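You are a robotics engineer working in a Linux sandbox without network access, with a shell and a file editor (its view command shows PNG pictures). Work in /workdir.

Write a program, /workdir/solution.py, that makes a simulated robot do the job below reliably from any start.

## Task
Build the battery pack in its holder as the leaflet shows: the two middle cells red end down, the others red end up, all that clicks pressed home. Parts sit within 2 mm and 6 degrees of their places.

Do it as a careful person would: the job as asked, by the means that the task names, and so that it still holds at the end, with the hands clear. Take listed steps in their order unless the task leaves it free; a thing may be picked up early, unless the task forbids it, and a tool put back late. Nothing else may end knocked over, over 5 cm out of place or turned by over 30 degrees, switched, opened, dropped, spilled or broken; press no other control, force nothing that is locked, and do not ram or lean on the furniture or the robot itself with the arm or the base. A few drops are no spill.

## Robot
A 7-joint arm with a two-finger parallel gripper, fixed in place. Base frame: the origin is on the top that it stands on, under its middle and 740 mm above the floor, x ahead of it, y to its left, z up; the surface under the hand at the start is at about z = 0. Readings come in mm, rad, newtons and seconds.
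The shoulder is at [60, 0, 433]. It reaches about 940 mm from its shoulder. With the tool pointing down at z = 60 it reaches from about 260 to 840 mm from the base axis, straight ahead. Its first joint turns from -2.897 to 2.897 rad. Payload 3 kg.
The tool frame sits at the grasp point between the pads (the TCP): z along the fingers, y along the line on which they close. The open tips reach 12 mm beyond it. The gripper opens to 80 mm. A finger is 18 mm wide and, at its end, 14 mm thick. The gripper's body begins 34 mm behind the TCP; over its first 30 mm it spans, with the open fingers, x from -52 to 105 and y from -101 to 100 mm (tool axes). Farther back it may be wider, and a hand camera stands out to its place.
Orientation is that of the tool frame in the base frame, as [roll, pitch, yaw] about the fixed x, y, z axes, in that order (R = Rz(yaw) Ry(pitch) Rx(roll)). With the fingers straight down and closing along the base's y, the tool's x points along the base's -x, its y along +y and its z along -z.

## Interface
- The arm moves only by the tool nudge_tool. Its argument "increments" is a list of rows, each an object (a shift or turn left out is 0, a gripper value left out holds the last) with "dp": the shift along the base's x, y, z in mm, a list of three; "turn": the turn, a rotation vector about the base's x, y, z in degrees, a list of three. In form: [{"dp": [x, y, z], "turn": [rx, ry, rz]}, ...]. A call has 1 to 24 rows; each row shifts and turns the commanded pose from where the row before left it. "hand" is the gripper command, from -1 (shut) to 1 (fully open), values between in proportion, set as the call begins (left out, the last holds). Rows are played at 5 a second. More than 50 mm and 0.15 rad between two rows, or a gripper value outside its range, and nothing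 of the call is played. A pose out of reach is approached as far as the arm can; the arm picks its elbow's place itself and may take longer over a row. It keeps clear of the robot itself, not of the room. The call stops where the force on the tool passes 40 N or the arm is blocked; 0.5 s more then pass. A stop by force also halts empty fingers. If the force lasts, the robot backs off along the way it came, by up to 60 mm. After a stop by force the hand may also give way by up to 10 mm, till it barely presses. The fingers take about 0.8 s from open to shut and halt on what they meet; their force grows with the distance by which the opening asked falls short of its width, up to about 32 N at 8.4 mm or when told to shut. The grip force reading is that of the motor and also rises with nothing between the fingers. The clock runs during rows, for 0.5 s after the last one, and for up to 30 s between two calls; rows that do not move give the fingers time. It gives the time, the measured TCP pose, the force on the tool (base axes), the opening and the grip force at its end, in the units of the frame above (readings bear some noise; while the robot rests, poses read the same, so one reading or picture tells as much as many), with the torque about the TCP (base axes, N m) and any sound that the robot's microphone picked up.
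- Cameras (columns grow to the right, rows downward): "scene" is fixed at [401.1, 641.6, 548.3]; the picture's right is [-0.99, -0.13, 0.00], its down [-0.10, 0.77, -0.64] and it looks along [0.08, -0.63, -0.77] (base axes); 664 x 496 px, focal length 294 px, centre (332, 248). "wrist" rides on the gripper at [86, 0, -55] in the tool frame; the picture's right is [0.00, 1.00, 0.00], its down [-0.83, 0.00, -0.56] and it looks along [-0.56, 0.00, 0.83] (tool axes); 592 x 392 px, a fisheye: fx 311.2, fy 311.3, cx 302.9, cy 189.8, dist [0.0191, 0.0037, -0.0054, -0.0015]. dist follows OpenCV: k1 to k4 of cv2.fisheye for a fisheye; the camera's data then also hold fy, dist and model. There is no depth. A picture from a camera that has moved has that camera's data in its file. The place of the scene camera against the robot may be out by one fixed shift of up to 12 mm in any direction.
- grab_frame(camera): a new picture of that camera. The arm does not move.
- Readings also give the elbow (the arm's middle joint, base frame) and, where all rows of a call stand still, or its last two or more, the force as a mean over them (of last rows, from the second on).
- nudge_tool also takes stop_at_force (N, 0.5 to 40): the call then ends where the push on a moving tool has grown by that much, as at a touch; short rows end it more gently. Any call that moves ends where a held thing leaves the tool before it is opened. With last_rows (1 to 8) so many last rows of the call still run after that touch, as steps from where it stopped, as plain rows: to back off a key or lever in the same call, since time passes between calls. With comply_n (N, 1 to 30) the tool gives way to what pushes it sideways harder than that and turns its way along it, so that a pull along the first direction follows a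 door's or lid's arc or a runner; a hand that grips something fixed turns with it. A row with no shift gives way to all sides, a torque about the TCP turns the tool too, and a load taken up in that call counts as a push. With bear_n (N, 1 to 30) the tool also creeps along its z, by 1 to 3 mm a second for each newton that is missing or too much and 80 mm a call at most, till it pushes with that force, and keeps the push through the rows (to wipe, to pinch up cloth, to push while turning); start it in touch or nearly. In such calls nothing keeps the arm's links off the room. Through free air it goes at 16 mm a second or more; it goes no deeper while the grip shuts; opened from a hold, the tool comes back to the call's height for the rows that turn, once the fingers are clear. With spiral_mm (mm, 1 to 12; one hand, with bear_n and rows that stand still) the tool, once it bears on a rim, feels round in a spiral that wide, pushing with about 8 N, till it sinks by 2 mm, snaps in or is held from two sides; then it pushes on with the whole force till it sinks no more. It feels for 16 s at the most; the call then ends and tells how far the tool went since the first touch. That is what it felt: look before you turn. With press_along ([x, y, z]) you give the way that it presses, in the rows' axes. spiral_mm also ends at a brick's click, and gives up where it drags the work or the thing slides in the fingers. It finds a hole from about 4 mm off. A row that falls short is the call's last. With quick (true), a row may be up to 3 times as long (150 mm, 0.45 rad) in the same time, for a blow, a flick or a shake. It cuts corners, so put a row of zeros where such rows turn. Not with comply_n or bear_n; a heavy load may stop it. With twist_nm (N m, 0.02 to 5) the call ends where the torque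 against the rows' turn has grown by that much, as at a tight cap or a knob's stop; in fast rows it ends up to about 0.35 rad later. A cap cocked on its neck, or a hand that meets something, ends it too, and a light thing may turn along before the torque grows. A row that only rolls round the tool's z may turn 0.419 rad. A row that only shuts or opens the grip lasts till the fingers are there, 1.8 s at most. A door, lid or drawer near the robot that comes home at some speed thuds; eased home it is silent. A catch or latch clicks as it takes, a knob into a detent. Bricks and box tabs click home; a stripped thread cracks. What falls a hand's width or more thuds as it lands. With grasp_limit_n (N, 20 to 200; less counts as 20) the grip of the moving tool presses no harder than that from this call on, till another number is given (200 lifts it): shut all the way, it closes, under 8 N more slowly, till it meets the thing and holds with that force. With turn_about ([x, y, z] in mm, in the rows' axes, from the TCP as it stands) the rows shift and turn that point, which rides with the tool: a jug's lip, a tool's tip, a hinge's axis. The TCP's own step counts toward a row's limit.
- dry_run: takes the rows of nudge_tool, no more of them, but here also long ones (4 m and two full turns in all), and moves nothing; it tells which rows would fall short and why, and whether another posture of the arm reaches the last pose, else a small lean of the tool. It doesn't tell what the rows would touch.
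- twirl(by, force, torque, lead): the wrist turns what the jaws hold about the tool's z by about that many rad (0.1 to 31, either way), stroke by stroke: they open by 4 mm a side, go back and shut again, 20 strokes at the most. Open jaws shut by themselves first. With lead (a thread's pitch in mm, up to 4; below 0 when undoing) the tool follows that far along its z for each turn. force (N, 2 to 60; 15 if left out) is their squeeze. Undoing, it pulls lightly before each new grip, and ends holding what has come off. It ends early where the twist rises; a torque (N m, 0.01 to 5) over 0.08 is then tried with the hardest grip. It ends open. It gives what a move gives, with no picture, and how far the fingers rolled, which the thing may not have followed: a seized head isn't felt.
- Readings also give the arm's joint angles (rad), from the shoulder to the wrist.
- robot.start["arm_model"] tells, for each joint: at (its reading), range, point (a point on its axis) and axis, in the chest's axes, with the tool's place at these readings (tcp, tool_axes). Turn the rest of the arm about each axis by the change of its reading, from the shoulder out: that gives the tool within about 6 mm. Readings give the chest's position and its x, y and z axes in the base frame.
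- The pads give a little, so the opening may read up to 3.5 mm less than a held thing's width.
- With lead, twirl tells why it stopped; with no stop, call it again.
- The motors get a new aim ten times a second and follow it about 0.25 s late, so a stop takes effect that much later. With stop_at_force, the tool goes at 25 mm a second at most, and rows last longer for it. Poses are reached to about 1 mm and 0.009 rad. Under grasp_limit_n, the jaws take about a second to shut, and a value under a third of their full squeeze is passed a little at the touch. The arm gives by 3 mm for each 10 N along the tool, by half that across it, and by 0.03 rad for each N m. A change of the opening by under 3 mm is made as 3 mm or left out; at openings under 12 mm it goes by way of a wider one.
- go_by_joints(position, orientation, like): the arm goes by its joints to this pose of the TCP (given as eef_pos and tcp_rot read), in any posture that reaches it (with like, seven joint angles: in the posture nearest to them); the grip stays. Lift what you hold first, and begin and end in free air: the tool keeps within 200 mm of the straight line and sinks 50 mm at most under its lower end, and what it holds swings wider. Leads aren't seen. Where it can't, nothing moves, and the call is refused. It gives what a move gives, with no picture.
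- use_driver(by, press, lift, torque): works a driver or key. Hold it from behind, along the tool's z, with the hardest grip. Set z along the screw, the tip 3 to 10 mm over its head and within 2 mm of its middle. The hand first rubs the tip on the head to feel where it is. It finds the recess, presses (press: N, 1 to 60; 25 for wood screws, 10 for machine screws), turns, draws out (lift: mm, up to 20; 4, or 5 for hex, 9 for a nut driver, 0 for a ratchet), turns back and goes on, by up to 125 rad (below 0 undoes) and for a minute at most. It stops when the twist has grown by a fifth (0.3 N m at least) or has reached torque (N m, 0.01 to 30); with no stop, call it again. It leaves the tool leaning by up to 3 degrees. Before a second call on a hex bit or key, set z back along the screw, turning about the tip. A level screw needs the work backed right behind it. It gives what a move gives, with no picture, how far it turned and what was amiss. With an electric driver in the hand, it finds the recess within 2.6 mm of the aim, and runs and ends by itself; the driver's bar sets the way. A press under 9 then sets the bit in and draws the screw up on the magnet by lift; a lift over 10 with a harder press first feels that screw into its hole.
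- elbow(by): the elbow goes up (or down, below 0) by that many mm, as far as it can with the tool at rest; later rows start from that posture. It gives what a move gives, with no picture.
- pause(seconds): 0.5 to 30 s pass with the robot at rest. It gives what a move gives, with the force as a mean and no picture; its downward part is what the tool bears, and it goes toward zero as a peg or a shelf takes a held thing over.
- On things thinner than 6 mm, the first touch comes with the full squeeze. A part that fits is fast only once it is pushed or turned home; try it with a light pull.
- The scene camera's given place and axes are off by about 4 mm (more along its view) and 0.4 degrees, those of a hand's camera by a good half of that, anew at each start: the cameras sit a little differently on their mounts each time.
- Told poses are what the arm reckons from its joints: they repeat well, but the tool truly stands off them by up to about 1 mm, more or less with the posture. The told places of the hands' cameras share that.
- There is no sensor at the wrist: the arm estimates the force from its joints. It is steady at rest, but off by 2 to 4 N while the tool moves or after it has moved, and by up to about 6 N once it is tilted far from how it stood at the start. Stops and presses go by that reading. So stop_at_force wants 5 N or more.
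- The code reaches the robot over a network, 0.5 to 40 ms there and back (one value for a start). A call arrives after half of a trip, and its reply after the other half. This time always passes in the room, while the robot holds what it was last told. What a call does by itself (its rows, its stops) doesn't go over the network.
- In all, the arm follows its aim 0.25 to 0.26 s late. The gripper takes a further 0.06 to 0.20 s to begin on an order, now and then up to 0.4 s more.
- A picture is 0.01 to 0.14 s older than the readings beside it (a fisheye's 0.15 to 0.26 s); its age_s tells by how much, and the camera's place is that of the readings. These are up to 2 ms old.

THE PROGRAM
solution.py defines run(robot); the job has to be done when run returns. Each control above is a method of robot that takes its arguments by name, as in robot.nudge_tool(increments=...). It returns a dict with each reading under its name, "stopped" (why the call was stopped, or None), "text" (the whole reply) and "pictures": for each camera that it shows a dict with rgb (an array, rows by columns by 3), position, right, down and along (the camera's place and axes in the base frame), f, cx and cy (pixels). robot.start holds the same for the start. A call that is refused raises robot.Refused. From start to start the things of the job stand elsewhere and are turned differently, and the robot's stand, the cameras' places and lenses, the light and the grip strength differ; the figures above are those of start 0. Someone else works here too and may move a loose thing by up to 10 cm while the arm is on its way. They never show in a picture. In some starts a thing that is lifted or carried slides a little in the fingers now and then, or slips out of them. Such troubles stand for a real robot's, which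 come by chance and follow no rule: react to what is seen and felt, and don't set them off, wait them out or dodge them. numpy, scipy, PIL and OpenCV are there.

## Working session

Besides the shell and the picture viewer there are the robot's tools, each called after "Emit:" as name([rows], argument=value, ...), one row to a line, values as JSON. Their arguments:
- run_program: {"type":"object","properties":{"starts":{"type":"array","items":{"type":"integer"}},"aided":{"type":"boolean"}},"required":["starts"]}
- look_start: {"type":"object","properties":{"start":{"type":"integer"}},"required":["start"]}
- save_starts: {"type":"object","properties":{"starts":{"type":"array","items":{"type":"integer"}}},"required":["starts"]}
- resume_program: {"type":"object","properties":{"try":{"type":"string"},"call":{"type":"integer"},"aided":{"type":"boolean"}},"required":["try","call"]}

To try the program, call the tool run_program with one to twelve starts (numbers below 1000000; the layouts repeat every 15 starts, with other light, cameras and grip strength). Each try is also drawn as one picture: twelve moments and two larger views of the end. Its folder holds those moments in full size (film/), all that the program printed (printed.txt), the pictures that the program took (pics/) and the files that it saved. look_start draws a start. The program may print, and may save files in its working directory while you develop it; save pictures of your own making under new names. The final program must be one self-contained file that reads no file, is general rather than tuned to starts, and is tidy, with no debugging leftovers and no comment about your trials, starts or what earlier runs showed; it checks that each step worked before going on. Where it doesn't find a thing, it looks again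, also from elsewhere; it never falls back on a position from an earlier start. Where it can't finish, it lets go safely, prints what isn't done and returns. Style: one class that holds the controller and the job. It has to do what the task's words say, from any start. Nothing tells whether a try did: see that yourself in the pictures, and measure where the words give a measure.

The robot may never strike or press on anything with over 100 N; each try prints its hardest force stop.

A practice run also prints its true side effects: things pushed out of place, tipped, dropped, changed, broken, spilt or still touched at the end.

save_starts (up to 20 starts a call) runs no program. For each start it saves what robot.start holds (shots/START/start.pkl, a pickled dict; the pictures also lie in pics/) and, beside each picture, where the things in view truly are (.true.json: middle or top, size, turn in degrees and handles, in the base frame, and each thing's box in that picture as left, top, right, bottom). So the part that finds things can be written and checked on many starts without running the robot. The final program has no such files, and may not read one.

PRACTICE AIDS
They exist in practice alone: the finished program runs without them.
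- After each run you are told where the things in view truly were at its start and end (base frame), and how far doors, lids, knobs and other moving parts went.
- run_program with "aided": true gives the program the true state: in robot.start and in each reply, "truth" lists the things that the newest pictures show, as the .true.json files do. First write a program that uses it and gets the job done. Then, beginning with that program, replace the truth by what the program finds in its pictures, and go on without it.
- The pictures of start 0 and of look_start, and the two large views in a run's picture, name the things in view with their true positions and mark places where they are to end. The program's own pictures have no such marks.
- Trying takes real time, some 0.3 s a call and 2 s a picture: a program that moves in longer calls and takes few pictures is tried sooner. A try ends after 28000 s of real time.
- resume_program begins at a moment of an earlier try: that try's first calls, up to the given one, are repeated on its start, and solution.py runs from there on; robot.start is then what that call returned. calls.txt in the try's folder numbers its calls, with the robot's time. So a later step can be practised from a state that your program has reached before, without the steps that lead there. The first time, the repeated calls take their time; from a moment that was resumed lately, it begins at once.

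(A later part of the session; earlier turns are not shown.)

```bash
cd /workdir && wc -l src/*.py dev/*.py && cat src/00_head.py src/10_geometry.py src/20_models.py
```

```text
    38 src/00_head.py
   180 src/10_geometry.py
   117 src/20_models.py
   364 src/30_vision.py
    49 src/40_arm.py
    37 src/50_grasps.py
   487 src/60_builder.py
    80 dev/base.py
    14 dev/calls.py
    15 dev/cam.py
    39 dev/colours.py
    14 dev/colplot.py
    24 dev/e1.py
    25 dev/e2.py
    24 dev/e3.py
    13 dev/ed.py
    11 dev/hold.py
    38 dev/lib.py
    11 dev/make.py
    80 dev/measure.py
    18 dev/measure2.py
    17 dev/measure3.py
    26 dev/models0.py
    14 dev/mont.py
    10 dev/pic.py
    30 dev/scan.py
    81 dev/tail.py
  1856 total
"""Builds the battery pack in its holder. Lengths are in mm, poses are 4 x 4 matrices."""
from functools import cache
from types import SimpleNamespace

import cv2
import numpy as np
from numpy.linalg import inv, norm
from scipy.ndimage import distance_transform_edt, grey_dilation
from scipy.spatial import cKDTree
from scipy.spatial.transform import Rotation

X, Y, Z = np.eye(3)
FACETS = np.array([[np.cos(a), np.sin(a), 0] for a in np.arange(24) * np.pi / 12] + [Z, -Z])
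OPPOSITE = (FACETS @ FACETS.T).argmin(1)
QUARTERS = Rotation.create_group("O").as_matrix()   # the 24 turns of a cube
CAMERA, SIGHT = np.array([85.65, 0, -54.6]), np.array([-.5622, 0, .827])   # the wrist camera, in the tool's frame
BACK = 60     # how far behind a grasp the hand stops for a last look
WALL = 500    # how far behind the holder the wall stands

# A colour is a set of strokes in the plane of log(red / green), log(blue / green):
# from, to, width, and the least and most log brightness.
HUES = {
    "bench": [(-.17, -.11, -.55, -.23, .06, 3.75, 5.3), (-.55, -.23, -1.6, -.37, .08, 3.3, 4.9)],
    "pcb": [(-.2, -.14, -.4, -.27, .06, 4.3, 5.3), (-.35, -.32, -1.1, -.52, .09, 3.2, 4.9)],
    "chip": [(0, .03, -.12, -.02, .1, 2, 4.5), (0, .03, -.5, -.24, .11, 2, 4.1)],
    "lamp": [(-.25, -.1, -.35, .3, .2, 4.4, 6)],
    "black": [(0, .03, -.12, -.02, .1, 2, 4.35), (0, .03, -.5, -.2, .11, 2, 3.55)],
    "slate": [(-.02, .03, -.12, .06, .09, 3.4, 4.85), (-.1, .06, -.38, -.08, .09, 3.1, 4.15)],
    "white": [(0, 0, -.06, .02, .075, 4.3, 6), (-.05, 0, -.2, -.08, .05, 3.9, 4.6)],
    "wood": [(.05, -.13, .02, -.2, .07, 4, 5.6)],
    "red": [(.42, -.03, 1.3, -.15, .22, 3, 5.4)],
    "blue": [(-.2, .27, -.9, .33, .18, 3, 5.2), (-.4, .5, -.9, .6, .2, 3, 5.2)],
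    "copper": [(.27, -.36, .55, -.55, .12, 3.5, 5.7)],
    "gold": [(0, -.45, .15, -.7, .2, 3.6, 5.7), (.2, -.6, .65, -1.15, .19, 3, 5.5)],
    "yellow": [(.1, -.42, .2, -1.6, .13, 3.8, 5.6)],
    "teal": [(-.5, -.03, -1.5, -.13, .07, 3.4, 5.3)],
}
COLOURS = list(HUES)


# ---------------------------------------------------------------- geometry

def turn(axis, degrees):
    return Rotation.from_rotvec(np.radians(degrees) * np.asarray(axis, float)).as_matrix()


def pose(R=np.eye(3), p=(0, 0, 0)):
    T = np.eye(4)
    T[:3, :3], T[:3, 3] = R, p
    return T


def apply(T, points):
    return np.asarray(points, float) @ T[:3, :3].T + T[:3, 3]


def shifted(T, by):
    return pose(T[:3, :3], T[:3, 3] + by)


def nudged(T, step, about):
    """T shifted by step[:3] and turned by the rotation vector step[3:] about a point."""
    R = Rotation.from_rotvec(step[3:]).as_matrix()
    return pose(R @ T[:3, :3], R @ (T[:3, 3] - about) + about + step[:3])


def rotvec(R):
    return Rotation.from_matrix(R).as_rotvec()


def angle(A, B):
    """Degrees between the orientations of two poses."""
    return np.degrees(np.arccos(np.clip((np.sum(A[:3, :3] * B[:3, :3]) - 1) / 2, -1, 1)))


def unit(v):
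    return v / (norm(v, axis=-1, keepdims=True) + 1e-12)


def grid(*axes):
    return np.stack(np.meshgrid(*axes, indexing="ij"), -1).reshape(-1, len(axes)).astype(float)


def outline(x, y, w, h, r, step):
    """Points round a rounded rectangle, and the outward normals there."""
    points, normals = [], []
    for k, (sx, sy) in enumerate([(1, 1), (-1, 1), (-1, -1), (1, -1)]):
        corner = np.array([x + sx * (w / 2 - r), y + sy * (h / 2 - r)])
        count = int(round(r * np.pi / 2 / step))
        for a in (k + (np.arange(count) + .5) / max(count, 1)) * np.pi / 2:
            normals.append([np.cos(a), np.sin(a)])
            points.append(corner + r * np.array(normals[-1]))
        a, length = (k + 1) * np.pi / 2, (h if k % 2 else w) - 2 * r
        n, count = np.array([np.cos(a), np.sin(a)]), int(round(length / step))
        for s in (np.arange(count) + .5) / max(count, 1) * length:
            normals.append(n)
            points.append(corner + r * n + s * np.array([-n[1], n[0]]))
    return np.reshape(points, (-1, 2)), np.reshape(normals, (-1, 2))


def make_shape(slabs):
    """A body made of slabs (colour, x, y, width, depth, corner radius, bottom, top).

    A slab of colour None is a hole in the last solid slab before it."""
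    size = np.array([s[1:] for s in slabs], float)
    solid = np.array([s[0] is not None for s in slabs])
    owner = np.maximum.accumulate(np.where(solid, np.arange(len(slabs)), 0))
    x, y, w, h, r, z0, z1 = size.T
    reach = (size[:, :2] @ FACETS[:-2, :2].T + r[:, None]
             + np.c_[w / 2 - r, h / 2 - r] @ abs(FACETS[:-2, :2]).T)
    low, high = np.c_[x - w / 2, y - h / 2, z0][solid].min(0), np.c_[x + w / 2, y + h / 2, z1][solid].max(0)
    step = np.clip(norm(high - low) / 60, .8, 4)
    rims = []
    for i, s in enumerate(size):
        points, normals = outline(*s[:5], step)
        for z in s[5:] if s[6] - s[5] > .3 else s[6:]:
            ones = np.ones((len(points), 1))
            rims.append(np.hstack([points, z * ones, -normals[:, 1:], normals[:, :1], 0 * ones, i * ones]))
    shape = SimpleNamespace(
        size=size, solid=solid, owner=owner, planes=np.c_[reach, z1, -z0].astype("f"), step=step,
        colour=np.array([COLOURS.index(slabs[i][0]) for i in owner]), rims=np.vstack(rims),
        low=low, high=high, middle=(low + high) / 2, radius=norm(high - low) / 2, templates={})
    skin = []
    for s in size[solid]:
        gap = max(2.5, 2 * step)
        points = outline(*s[:5], min(gap, s[4] + 1))[0] if s[4] > 2 else outline(*s[:4], 0, gap)[0]
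        corners = s[:2] + grid([-1, 1], [-1, 1]) * (s[2:4] / 2 - .3 * s[4])
        face = s[:2] + grid(*[np.linspace(-1, 1, int(d / gap / 2) + 2) * (d / 2 - .3 * s[4]) for d in s[2:4]])
        for z in np.linspace(s[5], s[6], int((s[6] - s[5]) / gap / 2) + 2):
            ring = np.vstack([points, corners] + [face] * (z in s[5:]))
            skin.append(np.c_[ring, np.full(len(ring), z)])
    skin = np.vstack(skin)
    shape.skin = skin[abs(distance(shape, skin)) < .35]
    return shape


def distance(shape, points):
    """Signed distance of points, given in the shape's frame, from the shape."""
    x, y, w, h, r, z0, z1 = shape.size.T
    p = points[..., None]
    a, b = abs(p[..., 0, :] - x) - w / 2 + r, abs(p[..., 1, :] - y) - h / 2 + r
    side = np.hypot(np.maximum(a, 0), np.maximum(b, 0)) + np.minimum(np.maximum(a, b), 0) - r
    level = np.maximum(z0 - p[..., 2, :], p[..., 2, :] - z1)
    d = np.hypot(np.maximum(side, 0), np.maximum(level, 0)) + np.minimum(np.maximum(side, level), 0)
    for i in np.flatnonzero(~shape.solid):
        d[..., shape.owner[i]] = np.maximum(d[..., shape.owner[i]], -d[..., i])
    return d[..., shape.solid].min(-1)


def cast(shape, T, origin, rays):
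    """Where unit rays first meet a shape at pose T: distance (inf if nowhere), slab and facet."""
    origin, rays = (origin - T[:3, 3]) @ T[:3, :3], rays @ T[:3, :3]
    depth, slab, facet = np.full(len(rays), np.inf), np.zeros(len(rays), int), np.zeros(len(rays), int)
    near = np.flatnonzero(norm(np.cross(shape.middle - origin, rays), axis=1) < shape.radius)
    if not len(near):
        return depth, slab, facet
    rate = (rays[near] @ FACETS.T + 1e-9).astype("f")[:, None]
    t = (shape.planes - (FACETS @ origin).astype("f")) / rate
    entering, leaving = np.where(rate < 0, t, -1e9), np.where(rate > 0, t, 1e9)
    t_in, t_out = entering.max(2), leaving.min(2)
    hit = np.where(shape.solid, t_in, t_out)
    good = (t_in < t_out) & (hit > 0) & (hit >= t_in[:, shape.owner]) & (hit < t_out[:, shape.owner])
    for i in np.flatnonzero(~shape.solid):
        good &= ~((shape.owner == shape.owner[i]) & (hit > t_in[:, i, None]) & (hit < t_out[:, i, None]))
    hit = np.where(good, hit, np.inf)
    rows, first = np.arange(len(near)), hit.argmin(1)
    depth[near], slab[near] = hit[rows, first], first
    facet[near] = np.where(shape.solid[first], entering[rows, first].argmax(1),
                           OPPOSITE[leaving[rows, first].argmin(1)])
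    return depth, slab, facet


def bottom(shape, T):
    """The height of a shape's lowest point, for one pose or many."""
    return (T[..., 2, :3] @ shape.skin.T).min(-1) + T[..., 2, 3]


def level(shape, T):
    """A pose turned about the shape's middle till its most upright axis is plumb."""
    up = np.argmax(abs(T[2, :3]))
    lean = np.cross(T[:3, up] * np.sign(T[2, up]), Z)
    return nudged(T, np.r_[0, 0, 0, unit(lean) * np.arcsin(norm(lean))], apply(T, shape.middle))


def variants(shape, T, rests):
    """The poses, turned from T by quarters, in which the shape lies at the same place in one of the rests."""
    found, middle, flat = {}, apply(T, shape.middle), level(shape, T)
    for Q in QUARTERS:
        R = T[:3, :3] @ Q
        if any(flat[2, :3] @ Q @ rest[2, :3] > .7 for rest in rests):
            P = pose(R, middle - R @ shape.middle)
            found[tuple(np.rint(Q[:, 2] if is_round(shape) else Q.ravel()))] = shifted(P, Z * (bottom(shape, T) - bottom(shape, P)))
    return list(found.values())


def is_round(shape, T=np.eye(4)):
    """Whether a shape in this pose looks the same from all sides."""
    return abs(T[2, 2]) > .99 and not shape.size[:, :2].any() and np.allclose(shape.size[:, 2], 2 * shape.size[:, 4])


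def clearance(shape, poses, points, most=12.):
    """For each pose of a shape, how near it comes to the points, up to a limit."""
    result = np.full(len(poses), most)
    for k, T in enumerate(poses):
        local = (points - T[:3, 3]) @ T[:3, :3]
        local = local[(abs(local - shape.middle) < (shape.high - shape.low) / 2 + most).all(1)]
        result[k] = distance(shape, local).min(initial=most)
    return result


def overlap(shape, T, others):
    """How deep a shape would reach into the bench or other things."""
    points, depth = apply(T, shape.skin), -bottom(shape, T) - shape.radius ** 2 / 400
    for other, at in others:
        if norm(apply(at, other.middle) - apply(T, shape.middle)) < other.radius + shape.radius:
            depth = max(depth, -clearance(other, [at], points)[0], -clearance(shape, [T], apply(at, other.skin))[0],
                        12 * (other is shape) - norm(apply(at, other.middle) - apply(T, shape.middle)) / 2)
    return depth


# ---------------------------------------------------------------- the things

def block(colour, w, h, r, z0, z1, x=0, y=0):
    return colour, x, y, w, h, r, z0 - .01 * (not colour), z1 + .01 * (not colour)


def disc(colour, d, z0, z1, x=0, y=0):
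    return block(colour, d, d, d / 2, z0, z1, x, y)


def bus_plate(width):
    return [block("copper", width, 43.4, 1.5, 0, 1), disc("gold", 7.8, 1, 15.7)]


SIDES = (-1, 1)
BORES = [(x, y) for x in (0, -21.8, 21.8) for y in (-12.35, 12.35)]
POSTS = (-10.8, 21.8)
SHAPES = {name: make_shape(slabs) for name, slabs in {
    "holder": [block("white", 124.2, 88.2, 4, 0, 10), block("yellow", 32, 8.2, 0, 2, 10.2, y=-40.2)]
    + [block("white", 6, 69, 0, 10, 17, x=40.6 * s) for s in SIDES]
    + [block("white", 20, 6, 0, 10, 17, 27.5 * s, 31.7 * t) for s in SIDES for t in SIDES]
    + [disc("white", 8.7, 10, 11.4, 53.2 * s, 34.1 * t) for s in SIDES for t in SIDES],
    "rack": [block("wood", 152.6, 100.5, 5, 0, 16)]
    + [disc(None, 19.4, 4, 16, x, 26 * s) for x in (-48, 0, 48) for s in SIDES],
    "tray": [block("wood", 196, 72, 5, 0, 8), block("wood", 9, 23, 3, 8, 16, x=84)]
    + [block("wood", 5, 60, 0, 8, 16, x=x) for x in (-82.5, -36.5, 4, 50)],
    "plinth": [block("black", 300, 348, 0, 72, 104, 0, 42), disc("white", 160, 0, 330, 60)],
    "leaflet": [block("white", 420, 3, 0, 0, 297), block("white", 420, 100, 0, 60, 220, y=50)],
    "bin": [block("blue", 210, 250, 0, 0, 100, -550, 370)],
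    "foot": [block("slate", 74.2, 56.1, 2.5, 0, 11), block(None, 69, 50.8, .5, 6, 11)]
    + [disc("gold", 11.1, 6, 6.2, *b) for b in BORES],
    "lower spacer": [block("black", 68, 50, 2, 0, 20)] + [disc(None, 19, 0, 20, *b) for b in BORES],
    "cell": [disc("blue", 18.35, 0, 52.2), disc("red", 18.35, 52.2, 64.9), disc("white", 8.1, 64.9, 65.1),
             disc("white", 15, -.1, 0)],
    "upper spacer": [block("white", 68, 50, 2, 0, 14), block(None, 42, 45, .3, 12, 14, x=-11),
                     block(None, 20, 45, .3, 12, 14, x=22)]
    + [disc(None, 12.3, 10, 12, *b) for b in BORES] + [disc(None, 19, 0, 10, *b) for b in BORES],
    "wide bus plate": bus_plate(40.5),
    "narrow bus plate": bus_plate(18.6),
    "insulating plate": [block("yellow", 66, 48, 2, 0, 3)] + [disc(None, 9, 0, 3, x) for x in POSTS],
    "board": [block("pcb", 62, 44, 1.5, 0, 1.6)] + [disc(None, 8.8, 0, 1.6, x) for x in POSTS]
    + [s for x in POSTS for s in (disc("gold", 13.2, 1.6, 1.8, x), disc(None, 8.8, 1.6, 1.8, x))]
    + [block("chip", 6.9, 5.9, 0, 1.6, 3.3, x, 16 * s) for x in (-12.5, -3.5, 18.7, 26.7) for s in SIDES]
    + [block("chip", 4.2, 16, .3, 1.6, 7, x=5.6), block("chip", 7.8, 21.6, 3, 1.6, 9.6, x=-24.4),
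       block(None, 2.6, 16.5, .3, 1.6, 9.6, x=-24.4)],
    "fuse": [block("red", 4.8, 19, .5, 6.3, 18.1)] + [block("white", .8, 5.5, 0, 0, 6.3, y=4.8 * s) for s in SIDES],
    "indicator": [block("blue", 11.8, 22.7, 3, 0, 14)]
    + [block("lamp", 3, 3, 0, 14, 14.2, y=4.83 * k) for k in (-1.5, -.5, .5, 1.5)],
    "sleeve": [block("slate", 74, 56, 2, 0, 73), block(None, 70, 52, .5, 0, 73),
               block("white", 54.6, .2, 0, 23, 47.4, y=-28.1)],
    "lid": [block("teal", 74.2, 56.2, 5, 4, 25), disc("white", 8.8, 25, 30), disc(None, 5.2, 25, 30),
            block("teal", 69, 51, 3, 0, 4)],
    "cap": [disc("black", 15.8, 0, 10.4)],
}.items()}

# What the fingers may pinch, where that isn't the part's first slab.
HANDLES = {
    "cell": [disc("blue", 18.35, 0, 65)],
    "wide bus plate": bus_plate(0)[1:],
    "narrow bus plate": bus_plate(0)[1:],
    "board": [block("chip", 4.2, 16, .3, 1.6, 7, x=5.6), block("chip", 7.8, 21.6, 3, 1.6, 9.6, x=-24.4)],
}
FURNITURE = ["plinth", "holder", "leaflet", "bin", "rack", "tray"]
SEARCH_ORDER = FURNITURE + ["insulating plate", "lid", *["cell"] * 6, "sleeve", "upper spacer", "foot", "lower spacer",
                            "wide bus plate", "narrow bus plate", "indicator", "fuse", "board", "cap"]
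LEANING = ("fuse", "board")
SOFT = ("cap",)
LEAST = {"board": .28, "foot": .33, "holder": .5}   # the quality at which a match is believed, where not 0.4
UPRIGHT, INVERTED = np.eye(3), turn(X, 180)
ON_SIDES = [turn(X, -90), turn(X, 90), turn(Y, -90), turn(Y, 90)]
# How the parts can lie on the bench, the usual way first.
RESTS = {
    "cell": [UPRIGHT, ON_SIDES[0], INVERTED], "cap": [UPRIGHT, ON_SIDES[0]], "fuse": ON_SIDES[2:],
    "sleeve": ON_SIDES + [UPRIGHT, INVERTED],
    "lower spacer": [UPRIGHT] + ON_SIDES[::2],
    **{name: [UPRIGHT, INVERTED] + ON_SIDES for name in ("foot", "upper spacer", "indicator", "lid")},
    **{name: [UPRIGHT, INVERTED] for name in ("wide bus plate", "narrow bus plate", "board")},
    **{name: [UPRIGHT] for name in ("insulating plate", "holder", "rack", "tray")},
}


def step(name, base, place, entry, flipped=False, yaws=(0, 180), early=0, tilt=8, snaps=False):
    """A step of the leaflet. The part goes to a place in the holder's frame, onto the base part, which it first
    meets entry mm higher up. The fingers let go early mm higher up and may lean by tilt degrees."""
    return SimpleNamespace(name=name, base=base, entry=entry, early=early, tilt=tilt, yaws=yaws, snaps=snaps,
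                           seat=pose(INVERTED if flipped else UPRIGHT, place))


ANY_YAW = range(0, 360, 30)
STEPS = [
    step("foot", "holder", (0, 0, 10), 7),
    step("lower spacer", "foot", (0, 0, 16), 5),
    *[step("cell", "lower spacer", (x, y, 16 if x else 81), 20, not x, ANY_YAW, 13, 0) for x, y in BORES],
    step("upper spacer", "cell", (0, 0, 71.6), 9, yaws=[0]),
    step("wide bus plate", "upper spacer", (POSTS[0], 0, 83), 3),
    step("narrow bus plate", "upper spacer", (POSTS[1], 0, 83), 3),
    step("insulating plate", "upper spacer", (0, 0, 86), 13, yaws=[0], early=3),
    step("board", "insulating plate", (0, 0, 89), 10, yaws=[0]),
    step("fuse", "board", (-24.4, 0, 92.3), 6.3, tilt=53, snaps=True),
    step("indicator", "board", (5.6, 0, 90.6), 5.4, snaps=True),
    step("sleeve", "upper spacer", (0, 0, 21), 68, yaws=[0]),
    step("lid", "sleeve", (0, 0, 90), 4),
    step("cap", "lid", (0, 0, 115), 5.5, yaws=ANY_YAW, snaps=True),
]


@cache
def hand_shape(inner, outer, pad=0):
    """The gripper in the tool's frame, its fingers anywhere between two openings and its body padded."""
    body = [(62, 202, 25, -34, 0), (32, 36, 0, -46, -36), (42, 46, 0, -48.5, 73), (30, 46, 0, -58, 90)]
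    finger = [(18, 14, -8, 12.3, 0), (21, 17, -22, -8, 2), (22, 26, -34, -22, 0)]
    return make_shape([block("white", w + 2 * pad, h + 2 * pad, r, -110, z + pad, x) for w, h, r, z, x in body]
                      + [disc("white", 115, -260, -110)]
                      + [block("black", w, h + (outer - inner) / 2, 0, z0, z1, y=s * ((outer + inner) / 4 + h / 2 + y))
                         for w, h, z0, z1, y in finger for s in SIDES])
```

```bash
cd /workdir && cat src/30_vision.py
```

```text
# ---------------------------------------------------------------- vision

def hue_table():
    """For every tint, how well it passes for each colour; the last column is for 'unknown'."""
    tints = (grid(range(80), range(64), range(16)) + .5) * [.04, .04, .2] + [-1.7, -1.6, 2.4]
    table = np.zeros((len(tints), len(HUES) + 1), "f")
    for k, strokes in enumerate(HUES.values()):
        for a, b, c, d, width, dark, bright in strokes:
            offset, line = tints[:, :2] - [a, b], np.array([c - a, d - b])
            off = norm(offset - np.clip(offset @ line / (line @ line), 0, 1)[:, None] * line, axis=1) / width
            beyond = np.maximum(np.maximum(dark - tints[:, 2], tints[:, 2] - bright) + .1, 0) / .2
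            table[:, k] = np.maximum(table[:, k], 1 / (1 + off ** 4 + beyond ** 4))
    return table


LIKENESS = hue_table()


def make_view(picture, mount, hand):
    """A wrist picture, with the correction of the camera's mount and the hand as it stood."""
    told = hand[1] @ pose(np.c_[Y, np.cross(SIGHT, Y), SIGHT], CAMERA)
    rgb = picture["rgb"].astype("f")
    red, green, blue = cv2.split(np.log(cv2.GaussianBlur(rgb, (0, 0), .7) + 12))
    a, b, v = (np.clip(x, 0, n - 1).astype(np.int32) for x, n in (
        ((red - green + 1.7) / .04, 80), ((blue - green + 1.6) / .04, 64), (((red + green + blue) / 3 - 2.4) / .2, 16)))
    clear = np.pad(np.ones(np.subtract(green.shape, 6), bool), 3)
    return SimpleNamespace(told=told, T=told @ mount, rgb=rgb, tint=(a * 64 + b) * 16 + v, clear=clear, hand=hand,
                           f=np.array([picture["f"], picture["fy"]], "f"), dist=[float(k) for k in picture["dist"]],
                           c=np.array([picture["cx"], picture["cy"]], "f"), layers={})


def project(view, points):
    """Pixels of points in the fisheye picture."""
    d = (points - view.T[:3, 3].astype(points.dtype)) @ view.T[:3, :3].astype(points.dtype)
    r = np.hypot(d[..., 0], d[..., 1]) + 1e-6
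    t = np.minimum(np.arctan2(r, d[..., 2]), 1.3)
    s, (a, b, c, e) = t * t, view.dist
    return d[..., :2] * (t * (1 + s * (a + s * (b + s * (c + s * e)))) / r)[..., None] * view.f + view.c


def rays_of(view, pixels):
    """Unit rays, in the base frame, through pixels."""
    m = (pixels - view.c) / view.f
    r, (a, b, c, e) = norm(m, axis=-1, keepdims=True) + 1e-9, view.dist
    t = r
    for _ in range(3):
        t = r / (1 + t ** 2 * (a + t ** 2 * (b + t ** 2 * (c + t ** 2 * e))))
    return np.concatenate([m / r * np.sin(t), np.cos(t)], -1) @ view.T[:3, :3].T


def lookup(image, pixels):
    """The image's values at the nearest pixels; its border stands for all outside."""
    return image[np.clip(pixels[..., 1] + .5, 0, image.shape[0] - 1).astype(np.int32),
                 np.clip(pixels[..., 0] + .5, 0, image.shape[1] - 1).astype(np.int32)]


def model_edges(shape, T, view, others):
    """The edges of a shape that show in a view, with the colours expected on their two sides."""
    eye = apply(inv(T), view.T[:3, 3])
    points = [shape.rims]
    for i, (x, y, w, h, r, z0, z1) in enumerate(shape.size):
        heights = np.arange(z0 + shape.step / 2, z1, shape.step)
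        if z1 - z0 > 2:
            corners = np.array([x, y]) + grid([-1, 1], [-1, 1]) * [w / 2 - r, h / 2 - r]
            back = eye[:2] - corners
            towards, spread = np.arctan2(back[:, 1], back[:, 0]), np.arccos(np.minimum(r / norm(back, axis=1), 1))
            for sign in (-1, 1):
                n = np.c_[np.cos(towards + sign * spread), np.sin(towards + sign * spread)]
                k = (n * (corners - [x, y])).sum(1).argmax()
                points.append([[*(corners[k] + r * n[k]), z, 0, 0, 1, i] for z in heights])
    local = np.vstack([p for p in points if len(p)])
    where, along = apply(T, local[:, :3]), local[:, 3:6] @ T[:3, :3].T
    pixel = project(view, where)
    tangent = project(view, where + .5 * along) - pixel
    reach = norm(where - view.T[:3, 3], axis=1)
    keep = lookup(view.clear, pixel) & (norm(tangent, axis=1) > 40 / reach)
    local, where, pixel, tangent, reach = (a[keep] for a in (local, where, pixel, unit(tangent), reach))
    normal = tangent[:, ::-1] * [1, -1]
    offset = normal * np.clip(.35 * view.f[0] / reach, .3, 1)[:, None]
    rays = rays_of(view, np.vstack([pixel - offset, pixel + offset]))
    depth, slab, facet = (a.reshape(2, -1) for a in cast(shape, T, view.T[:3, 3], rays))
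    colour = np.where(np.isfinite(depth), shape.colour[slab], -1)
    slack = np.where(local[:, 5] > 0, 3 / (norm(np.cross(rays[:len(local)], T[:3, 2]), axis=1) + .05), 2.2)
    keep = (abs(depth - reach).min(0) < slack) & (depth.min(0) > reach - slack)
    for other, at in others + [view.hand]:
        behind, slab, _ = (a.reshape(2, -1) for a in cast(other, at, view.T[:3, 3], rays))
        keep &= behind.min(0) > reach - 3
        colour = np.where(behind < depth, other.colour[slab], colour)
    far = np.minimum(depth, 1e4)
    crease = (abs(far[0] - far[1]) > 4) | ((FACETS[facet[0]] * FACETS[facet[1]]).sum(1) < .5)
    plain = colour[0] == colour[1]
    keep &= ~plain | crease
    return SimpleNamespace(local=local[keep], where=where[keep], pixel=pixel[keep], normal=normal[keep],
                           colour=colour[:, keep], plain=plain[keep])


def find_edges(shape, T, view, others, span):
    """Model edges with the picture's edge strength up to span pixels to either side of each."""
    e = model_edges(shape, T, view, others)
    if len(e.pixel) < 8:
        return None
    offsets = np.arange(-span - 2, span + 2.1, .5)
    line = e.pixel[:, None] + offsets[:, None] * e.normal[:, None]
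    aside = (e.normal[:, ::-1] * [1, -1])[:, None]
    profile = sum(cv2.remap(view.rgb, (line + k * aside).astype("f"), None, cv2.INTER_CUBIC,
                            borderMode=cv2.BORDER_REPLICATE) for k in (-1, 0, 1)) / 3
    slope = profile[:, 5:-3] + profile[:, 6:-2] - profile[:, 3:-5] - profile[:, 2:-6]
    slope /= 2 * np.sqrt(profile[:, 4:-4].max(2, keepdims=True).clip(0) / 128 + .1)
    e.offsets, e.slope = offsets[4:-4], norm(slope - .4 * slope.mean(2, keepdims=True), axis=2)
    e.strength = e.slope / (e.slope + 14)
    tint = lookup(view.tint, line)
    first, second = (LIKENESS[tint, c[:, None]] for c in e.colour)
    change = (first[:, :-8] - first[:, 8:] + second[:, 8:] - second[:, :-8]) / (e.colour >= 0).sum(0)[:, None]
    e.strength *= np.where(e.plain[:, None], 1, np.clip(.55 + change, .15, 1))
    peak = np.zeros(e.slope.shape, bool)
    peak[:, 1:-1] = (e.slope[:, 1:-1] >= e.slope[:, :-2]) & (e.slope[:, 1:-1] > e.slope[:, 2:])
    e.strength *= peak & lookup(view.clear, line[:, 4:-4])
    before, after = np.roll(e.slope, 1, 1), np.roll(e.slope, -1, 1)
    e.place = e.offsets + .25 * np.clip((after - before) / (2 * e.slope - before - after + 1e-6), -1, 1)
    e.gain = np.stack([((project(view, e.where + .1 * a) - e.pixel) * e.normal).sum(1) * 10 for a in (X, Y, Z)], 1)
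    return e


def match_edges(e, expected, spread):
    """For each model edge, the offset of the likeliest picture edge and the weight to give it."""
    liking = e.strength * np.exp(-.5 * ((e.place - expected[:, None]) / spread) ** 2)
    rows, best = np.arange(len(liking)), liking.argmax(1)
    return e.place[rows, best], liking[rows, best] * e.strength[rows, best] * np.where(e.plain, .2, 1)


def search_edges(terms, weight, wanted, span):
    """The step that lays most model edges on picture edges, by a shrinking random search within the prior."""
    rng, spread, best = np.random.default_rng(0), np.linalg.cholesky(inv(weight)), np.array([wanted, 0 * wanted])
    for shrink in np.geomspace(1.3, .1, 6):
        steps = np.vstack([best, best[np.arange(600) % len(best)] + rng.normal(size=(600, len(wanted))) @ spread.T * shrink])
        score = -.5 * ((steps - wanted) @ weight * (steps - wanted)).sum(1)
        for e, J in terms:
            soft = grey_dilation(e.strength, structure=-np.linspace(-.8, .8, 2 * int(2 + span * shrink / 3) + 1)[None] ** 2)
            columns = np.clip((steps @ J.T + span) * 2 + .5, 0, 4 * span).astype(int)
            score += soft[np.arange(len(J)), columns] @ np.where(e.plain, .4, 1) * min(1, 200 / len(J))
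        best = steps[np.argsort(-score)[:int(4 + 20 * shrink)]]
    return best[0]


def solve_edges(terms, weight, wanted, span):
    """Least squares over (edges, Jacobian) terms and a prior, while the matches are narrowed down."""
    x = search_edges(terms, weight, wanted, span) if span > 6 else np.zeros(len(weight))
    for spread in np.geomspace(np.clip(span / 2, 1, 3), np.clip(span / 6, .7, 1.5), 5):
        H, b = weight, weight @ wanted
        for e, J in terms:
            offset, w = match_edges(e, J @ x, spread)
            w = w * 2 / spread ** 2 * min(1, 150 / len(w))
            H, b = H + J.T @ (J * w[:, None]), b + J.T @ (w * offset)
        x = np.linalg.solve(H, b)
    return x


def fit(shape, T, views, others, prior, sigma, spans=(6, 4, 3), axes=np.eye(3)):
    """The pose near T whose edges best match the views, given a prior pose and its spreads along and about axes."""
    scaled = np.kron(np.eye(2), axes) / np.r_[sigma[:3], np.radians(sigma[3:])]
    for span in spans:
        middle = apply(T, shape.middle)
        edges = [find_edges(shape, T, view, others, span) for view in views]
        terms = [(e, np.hstack([e.gain, np.cross(e.where - middle, e.gain)])) for e in edges if e]
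        wanted = np.r_[apply(prior, shape.middle) - middle, rotvec(prior[:3, :3] @ T[:3, :3].T)]
        T = nudged(T, solve_edges(terms, scaled @ scaled.T, wanted, span), middle)
    return T


def edge_support(shape, T, views, others):
    """The share of a shape's expected edges that the views show."""
    found, expected = 0, 3
    for e in filter(None, (find_edges(shape, T, view, others, 2) for view in views)):
        weight = np.where(e.plain, .2, 1)
        found += weight @ np.minimum(e.strength * np.exp(-.5 * e.place ** 2) / .5, 1).max(1)
        expected += weight.sum()
    return found / expected


def backdrop(view, others):
    """The depth and colour that the known things give each block of 3 x 3 pixels."""
    pixels = grid(np.arange(1, view.rgb.shape[0] + 1, 3), np.arange(1, view.rgb.shape[1] + 1, 3))[:, ::-1]
    depth, colour = np.full(len(pixels), 1e4), np.full(len(pixels), -1)
    for shape, T in others + [view.hand]:
        key = id(shape), T.tobytes(), view.T.tobytes()
        if key not in view.layers:
            if view.layers.get("for") is not view.T:
                view.layers = {"for": view.T, "rays": rays_of(view, pixels)}
            reach, slab, _ = cast(shape, T, view.T[:3, 3], view.layers["rays"])
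            hit = np.flatnonzero(np.isfinite(reach))
            view.layers[key] = hit, reach[hit], shape.colour[slab[hit]]
        hit, reach, paint = view.layers[key]
        nearer = reach < depth[hit]
        depth[hit[nearer]], colour[hit[nearer]] = reach[nearer], paint[nearer]
    rows = len(range(1, view.rgb.shape[0] + 1, 3))
    depth, colour = (a.reshape(rows, -1).repeat(3, 0).repeat(3, 1)[:view.rgb.shape[0], :view.rgb.shape[1]]
                     for a in (depth.astype("f"), colour))
    return SimpleNamespace(view=view, depth=np.where(view.clear, cv2.erode(depth, np.ones((3, 3))), 0), colour=colour,
                           explained=cv2.dilate(LIKENESS[view.tint, colour], np.ones((3, 3))))


def template(shape, direction):
    """Sample points of a shape seen from a direction: a group for each colour and one just outside it."""
    if direction not in shape.templates:
        way, halo, n = unit(np.array(direction, float)), 3 + .08 * shape.radius, 64
        across = unit(np.cross(way, [.6, .8, .01]))
        eye, ticks = shape.middle + 400 * way, np.linspace(-1, 1, n) * (shape.radius + halo)
        rays = unit(shape.middle + grid(ticks, ticks) @ [across, np.cross(way, across)] - eye)
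        depth, slab, _ = cast(shape, np.eye(4), eye, rays)
        gap, nearest = distance_transform_edt(np.isinf(depth).reshape(n, n), ticks[1] - ticks[0], return_indices=True)
        gap, nearest = gap.ravel(), (nearest[0] * n + nearest[1]).ravel()
        points, colour = eye + rays * depth[nearest, None], shape.colour[slab[nearest]]
        groups = [np.flatnonzero((gap == 0) & (colour == c)) for c in np.unique(shape.colour)]
        weight = np.sqrt([len(g) * (len(g) > 3) for g in groups]) + 1e-6
        groups.append(np.flatnonzero((gap > .3 * halo) & (gap < halo)))
        picks = np.array([g[(np.arange(40) * .618 % 1 * len(g)).astype(int)] if len(g) else np.zeros(40, int)
                          for g in groups])
        shape.templates[direction] = (np.nan_to_num(points[picks]).astype("f"), colour[picks],
                                      np.r_[.6 * weight / weight.sum(), .4])
    return shape.templates[direction]


def agreement(shape, R, middles, backdrops):
    """For many poses of a shape (turns R, middles), how well its colours match the views, from 0 to 1."""
    total, count = np.zeros(len(R)), np.full(len(R), 1e-3)
    for back in backdrops:
        view = back.view
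        to_eye = view.T[:3, 3] - middles
        rows = np.flatnonzero((abs(project(view, middles) - view.c) < view.c + 15).all(1))
        if not len(rows):
            continue
        directions, which = np.unique(np.rint(3 * unit(np.einsum("hij,hi->hj", R[rows], to_eye[rows]))).astype(int),
                                      axis=0, return_inverse=True)
        points, colour, weight = (np.array(a)[which] for a in zip(*(template(shape, tuple(d)) for d in directions)))
        points = ((points - shape.middle.astype("f")) @ R[rows, None].transpose(0, 1, 3, 2).astype("f")
                  + middles[rows, None, None].astype("f"))
        pixel = project(view, points)
        at = lookup(np.arange(view.tint.size, dtype=np.int32).reshape(view.tint.shape), pixel)
        seen = (back.depth.take(at) > norm(points - view.T[:3, 3].astype("f"), axis=-1) - 8).astype("f")
        like = LIKENESS[view.tint.take(at), colour]
        taken = back.colour.take(at) == colour
        like[:, -1] = 1 - like[:, -1]
        seen[:, -1] *= ~taken[:, -1]
        like[:, :-1] *= 1 - .4 * taken[:, :-1]
        share = ((like * seen).sum(2) + .5) / (seen.sum(2) + 1)
        shown = (np.average(seen.mean(2)[:, :-1], 1, weight[:, :-1])) ** 2
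        closeness, weight = (300 / norm(to_eye[rows], axis=1)) ** 2, weight * (seen.mean(2) + .1) ** .5
        total[rows] += closeness * shown * np.exp((weight * np.log(share)).sum(1) / weight.sum(1))
        count[rows] += closeness * (shown + .03)
    return total / count


def anneal(shape, T, backdrops, spread, rng):
    """The best colour match that a shrinking random search finds around T, and its score."""
    R, middles = T[None, :3, :3], apply(T, shape.middle)[None]
    for shrink in np.geomspace(1, .15, 7):
        parent = np.arange(160) % len(R)
        step = rng.normal(size=(160, 6)) * spread * shrink * (np.arange(160) >= len(R))[:, None]
        R, middles = Rotation.from_rotvec(np.radians(step[:, 3:])).as_matrix() @ R[parent], middles[parent] + step[:, :3]
        score = agreement(shape, R, middles, backdrops)
        best = np.argsort(-score)[:10]
        R, middles = R[best], middles[best]
    return pose(R[0], middles[0] - R[0] @ shape.middle), score.max()


def candidates(shape, rests, places, backdrops, count):
    """The likeliest distinct poses of a shape that lies, in one of its rests, at or just over one of the places."""
    marked = np.zeros(len(places))
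    middles = places + Z * (4 - bottom(shape, pose(rests[0], -rests[0] @ shape.middle)))
    for back in backdrops:
        own = LIKENESS[:, np.unique(shape.colour)].max(1) * (1 - LIKENESS[:, 0])
        size = int(shape.radius * .5) + 3
        density = cv2.blur(own[back.view.tint] * (1 - back.explained) * back.view.clear, (size, size))
        marked += lookup(density * back.view.clear, project(back.view, middles)) > .17
    yaws = np.arange(0, 360, 24)
    turns = np.array([turn(Z, yaw) @ R for R in rests for yaw in (yaws[:1] if is_round(shape, R) else yaws)])
    heights = -(np.einsum("hj,pj->hp", turns[:, 2], shape.skin - shape.middle)).min(1)
    place, which, lift = grid(np.flatnonzero(marked >= min(2, len(backdrops))), range(len(turns)), (0, 12)).astype(int).T
    R, middles = turns[which], places[place] + np.outer(heights[which] + lift, Z)
    score = np.concatenate([agreement(shape, R[i:i + 3000], middles[i:i + 3000], backdrops)
                            for i in range(0, len(R), 3000)] + [[]])
    found = []
    while len(found) < count and score.max(initial=0) > .3:
        k = score.argmax()
        found.append(pose(R[k], middles[k] - R[k] @ shape.middle))
        score[norm(middles - middles[k], axis=1) < max(.9 * np.sort(shape.high - shape.low)[1], 14)] = 0
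    return found


def find_leaflet(holder, views):
    """The pose behind the holder in which the leaflet's lower edges best part it from the green of the bench."""
    poses = np.array([holder @ pose(turn(Z, yaw) @ turn(X, -29), (x, y, 2))
                      for x, y, yaw in grid(range(-200, 201, 8), range(170, 321, 6), range(-14, 15, 2))])
    score = 0
    for side in SIDES:
        points = np.vstack([grid([-210 - 8 * side, 210 + 8 * side], [0], range(10, 130, 12)),
                            grid(range(-190, 191, 20), [0], [-8 * side])])
        points = (points @ poses[:, :3, :3].transpose(0, 2, 1) + poses[:, None, :3, 3]).astype("f")
        score += side * sum(lookup(LIKENESS[view.tint, 0] * view.clear, project(view, points)).mean(1) for view in views)
    return poses[score.argmax()]


def calibrate(things, views, mount):
    """The camera's true place on the hand, from things that stand flat and were seen from many sides."""
    poses, slack = [T for _, T in things], np.zeros((len(views), 3))
    first = 6 + 6 * len(things)
    for span in (6, 4, 3, 3):
        terms = []
        for j, view in enumerate(views):
            view.T = shifted(view.told @ mount, slack[j])
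            for i, (shape, _) in enumerate(things):
                e = find_edges(shape, poses[i], view, [], span)
                if e:
                    J = np.zeros((len(e.gain), first + slack.size))
                    J[:, :6] = -np.hstack([e.gain @ view.T[:3, :3],
                                           np.cross(e.where - view.T[:3, 3], e.gain) @ view.T[:3, :3]])
                    J[:, 6 + 6 * i:12 + 6 * i] = np.hstack([e.gain, np.cross(e.where - poses[i][:3, 3], e.gain)])
                    J[:, first + 3 * j:first + 3 * j + 3] = -e.gain
                    terms.append((e, J))
        sigma = np.r_[[2.5] * 3, [.004] * 3, [10, 10, 10, .002, .002, 1] * len(things), [.5] * slack.size]
        wanted = np.concatenate([-mount[:3, 3], -rotvec(mount[:3, :3])]
                                + [np.r_[0, 0, 0, np.cross(T[:3, 2], Z)] for T in poses] + [-slack.ravel()])
        x = solve_edges(terms, np.diag(sigma ** -2), wanted, span)
        mount = mount @ pose(Rotation.from_rotvec(x[3:6]).as_matrix(), x[:3])
        poses = [nudged(T, step, T[:3, 3]) for T, step in zip(poses, x[6:first].reshape(-1, 6))]
        slack += x[first:].reshape(-1, 3)
    for view in views:
        view.T = view.told @ mount
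    return mount, poses


def quality(shape, T, backdrops, others):
    """How well both the colours and the edges bear a pose out, from 0 to 1."""
    colours = agreement(shape, T[None, :3, :3], apply(T, shape.middle)[None], backdrops)[0]
    return colours * edge_support(shape, T, [back.view for back in backdrops], others)


def nearest_views(backdrops, point, count):
    """Those that show a point best."""
    def cost(back):
        reach = norm(point - back.view.T[:3, 3])
        pixel = project(back.view, point)
        return reach + .3 * norm(pixel - back.view.c) + 1e4 * (lookup(back.depth, pixel) < reach - 40)
    return [back for back in sorted(backdrops, key=cost)[:count] if cost(back) < 1e4]


def refine(shape, guesses, backdrops, others, rng, rests=None, leaning=False):
    """Fits a shape around rough poses, each also turned by quarters: (quality, pose), the best first."""
    rough, results, reach = [], [], 2 + shape.radius / 10
    for T in guesses:
        near, flat = nearest_views(backdrops, apply(T, shape.middle), 3), level(shape, T)
        for start, tilt in [(flat, 0), (T, 12)][:1 + leaning]:
            for P in variants(shape, start, [flat] + (rests or [])):
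                spread = [reach, reach, 4, tilt, tilt, 0 if is_round(shape, P) else 12]
                rough.append((*anneal(shape, P, near, spread, rng), near, tilt))
    rough.sort(key=lambda r: -r[1])
    for T, score, near, tilt in rough[:20 if rests else 12]:
        if score > .75 * rough[0][1]:
            T = fit(shape, T, [back.view for back in near], others, T, [5, 5, 5, tilt + .1, tilt + .1, 10], (5, 3))
            doubt = .003 * tilt + .06 * max(overlap(shape, T, others) - 4, 0)
            results.append((quality(shape, T, near, others) - doubt, T))
    return sorted(results, key=lambda result: -result[0])
```

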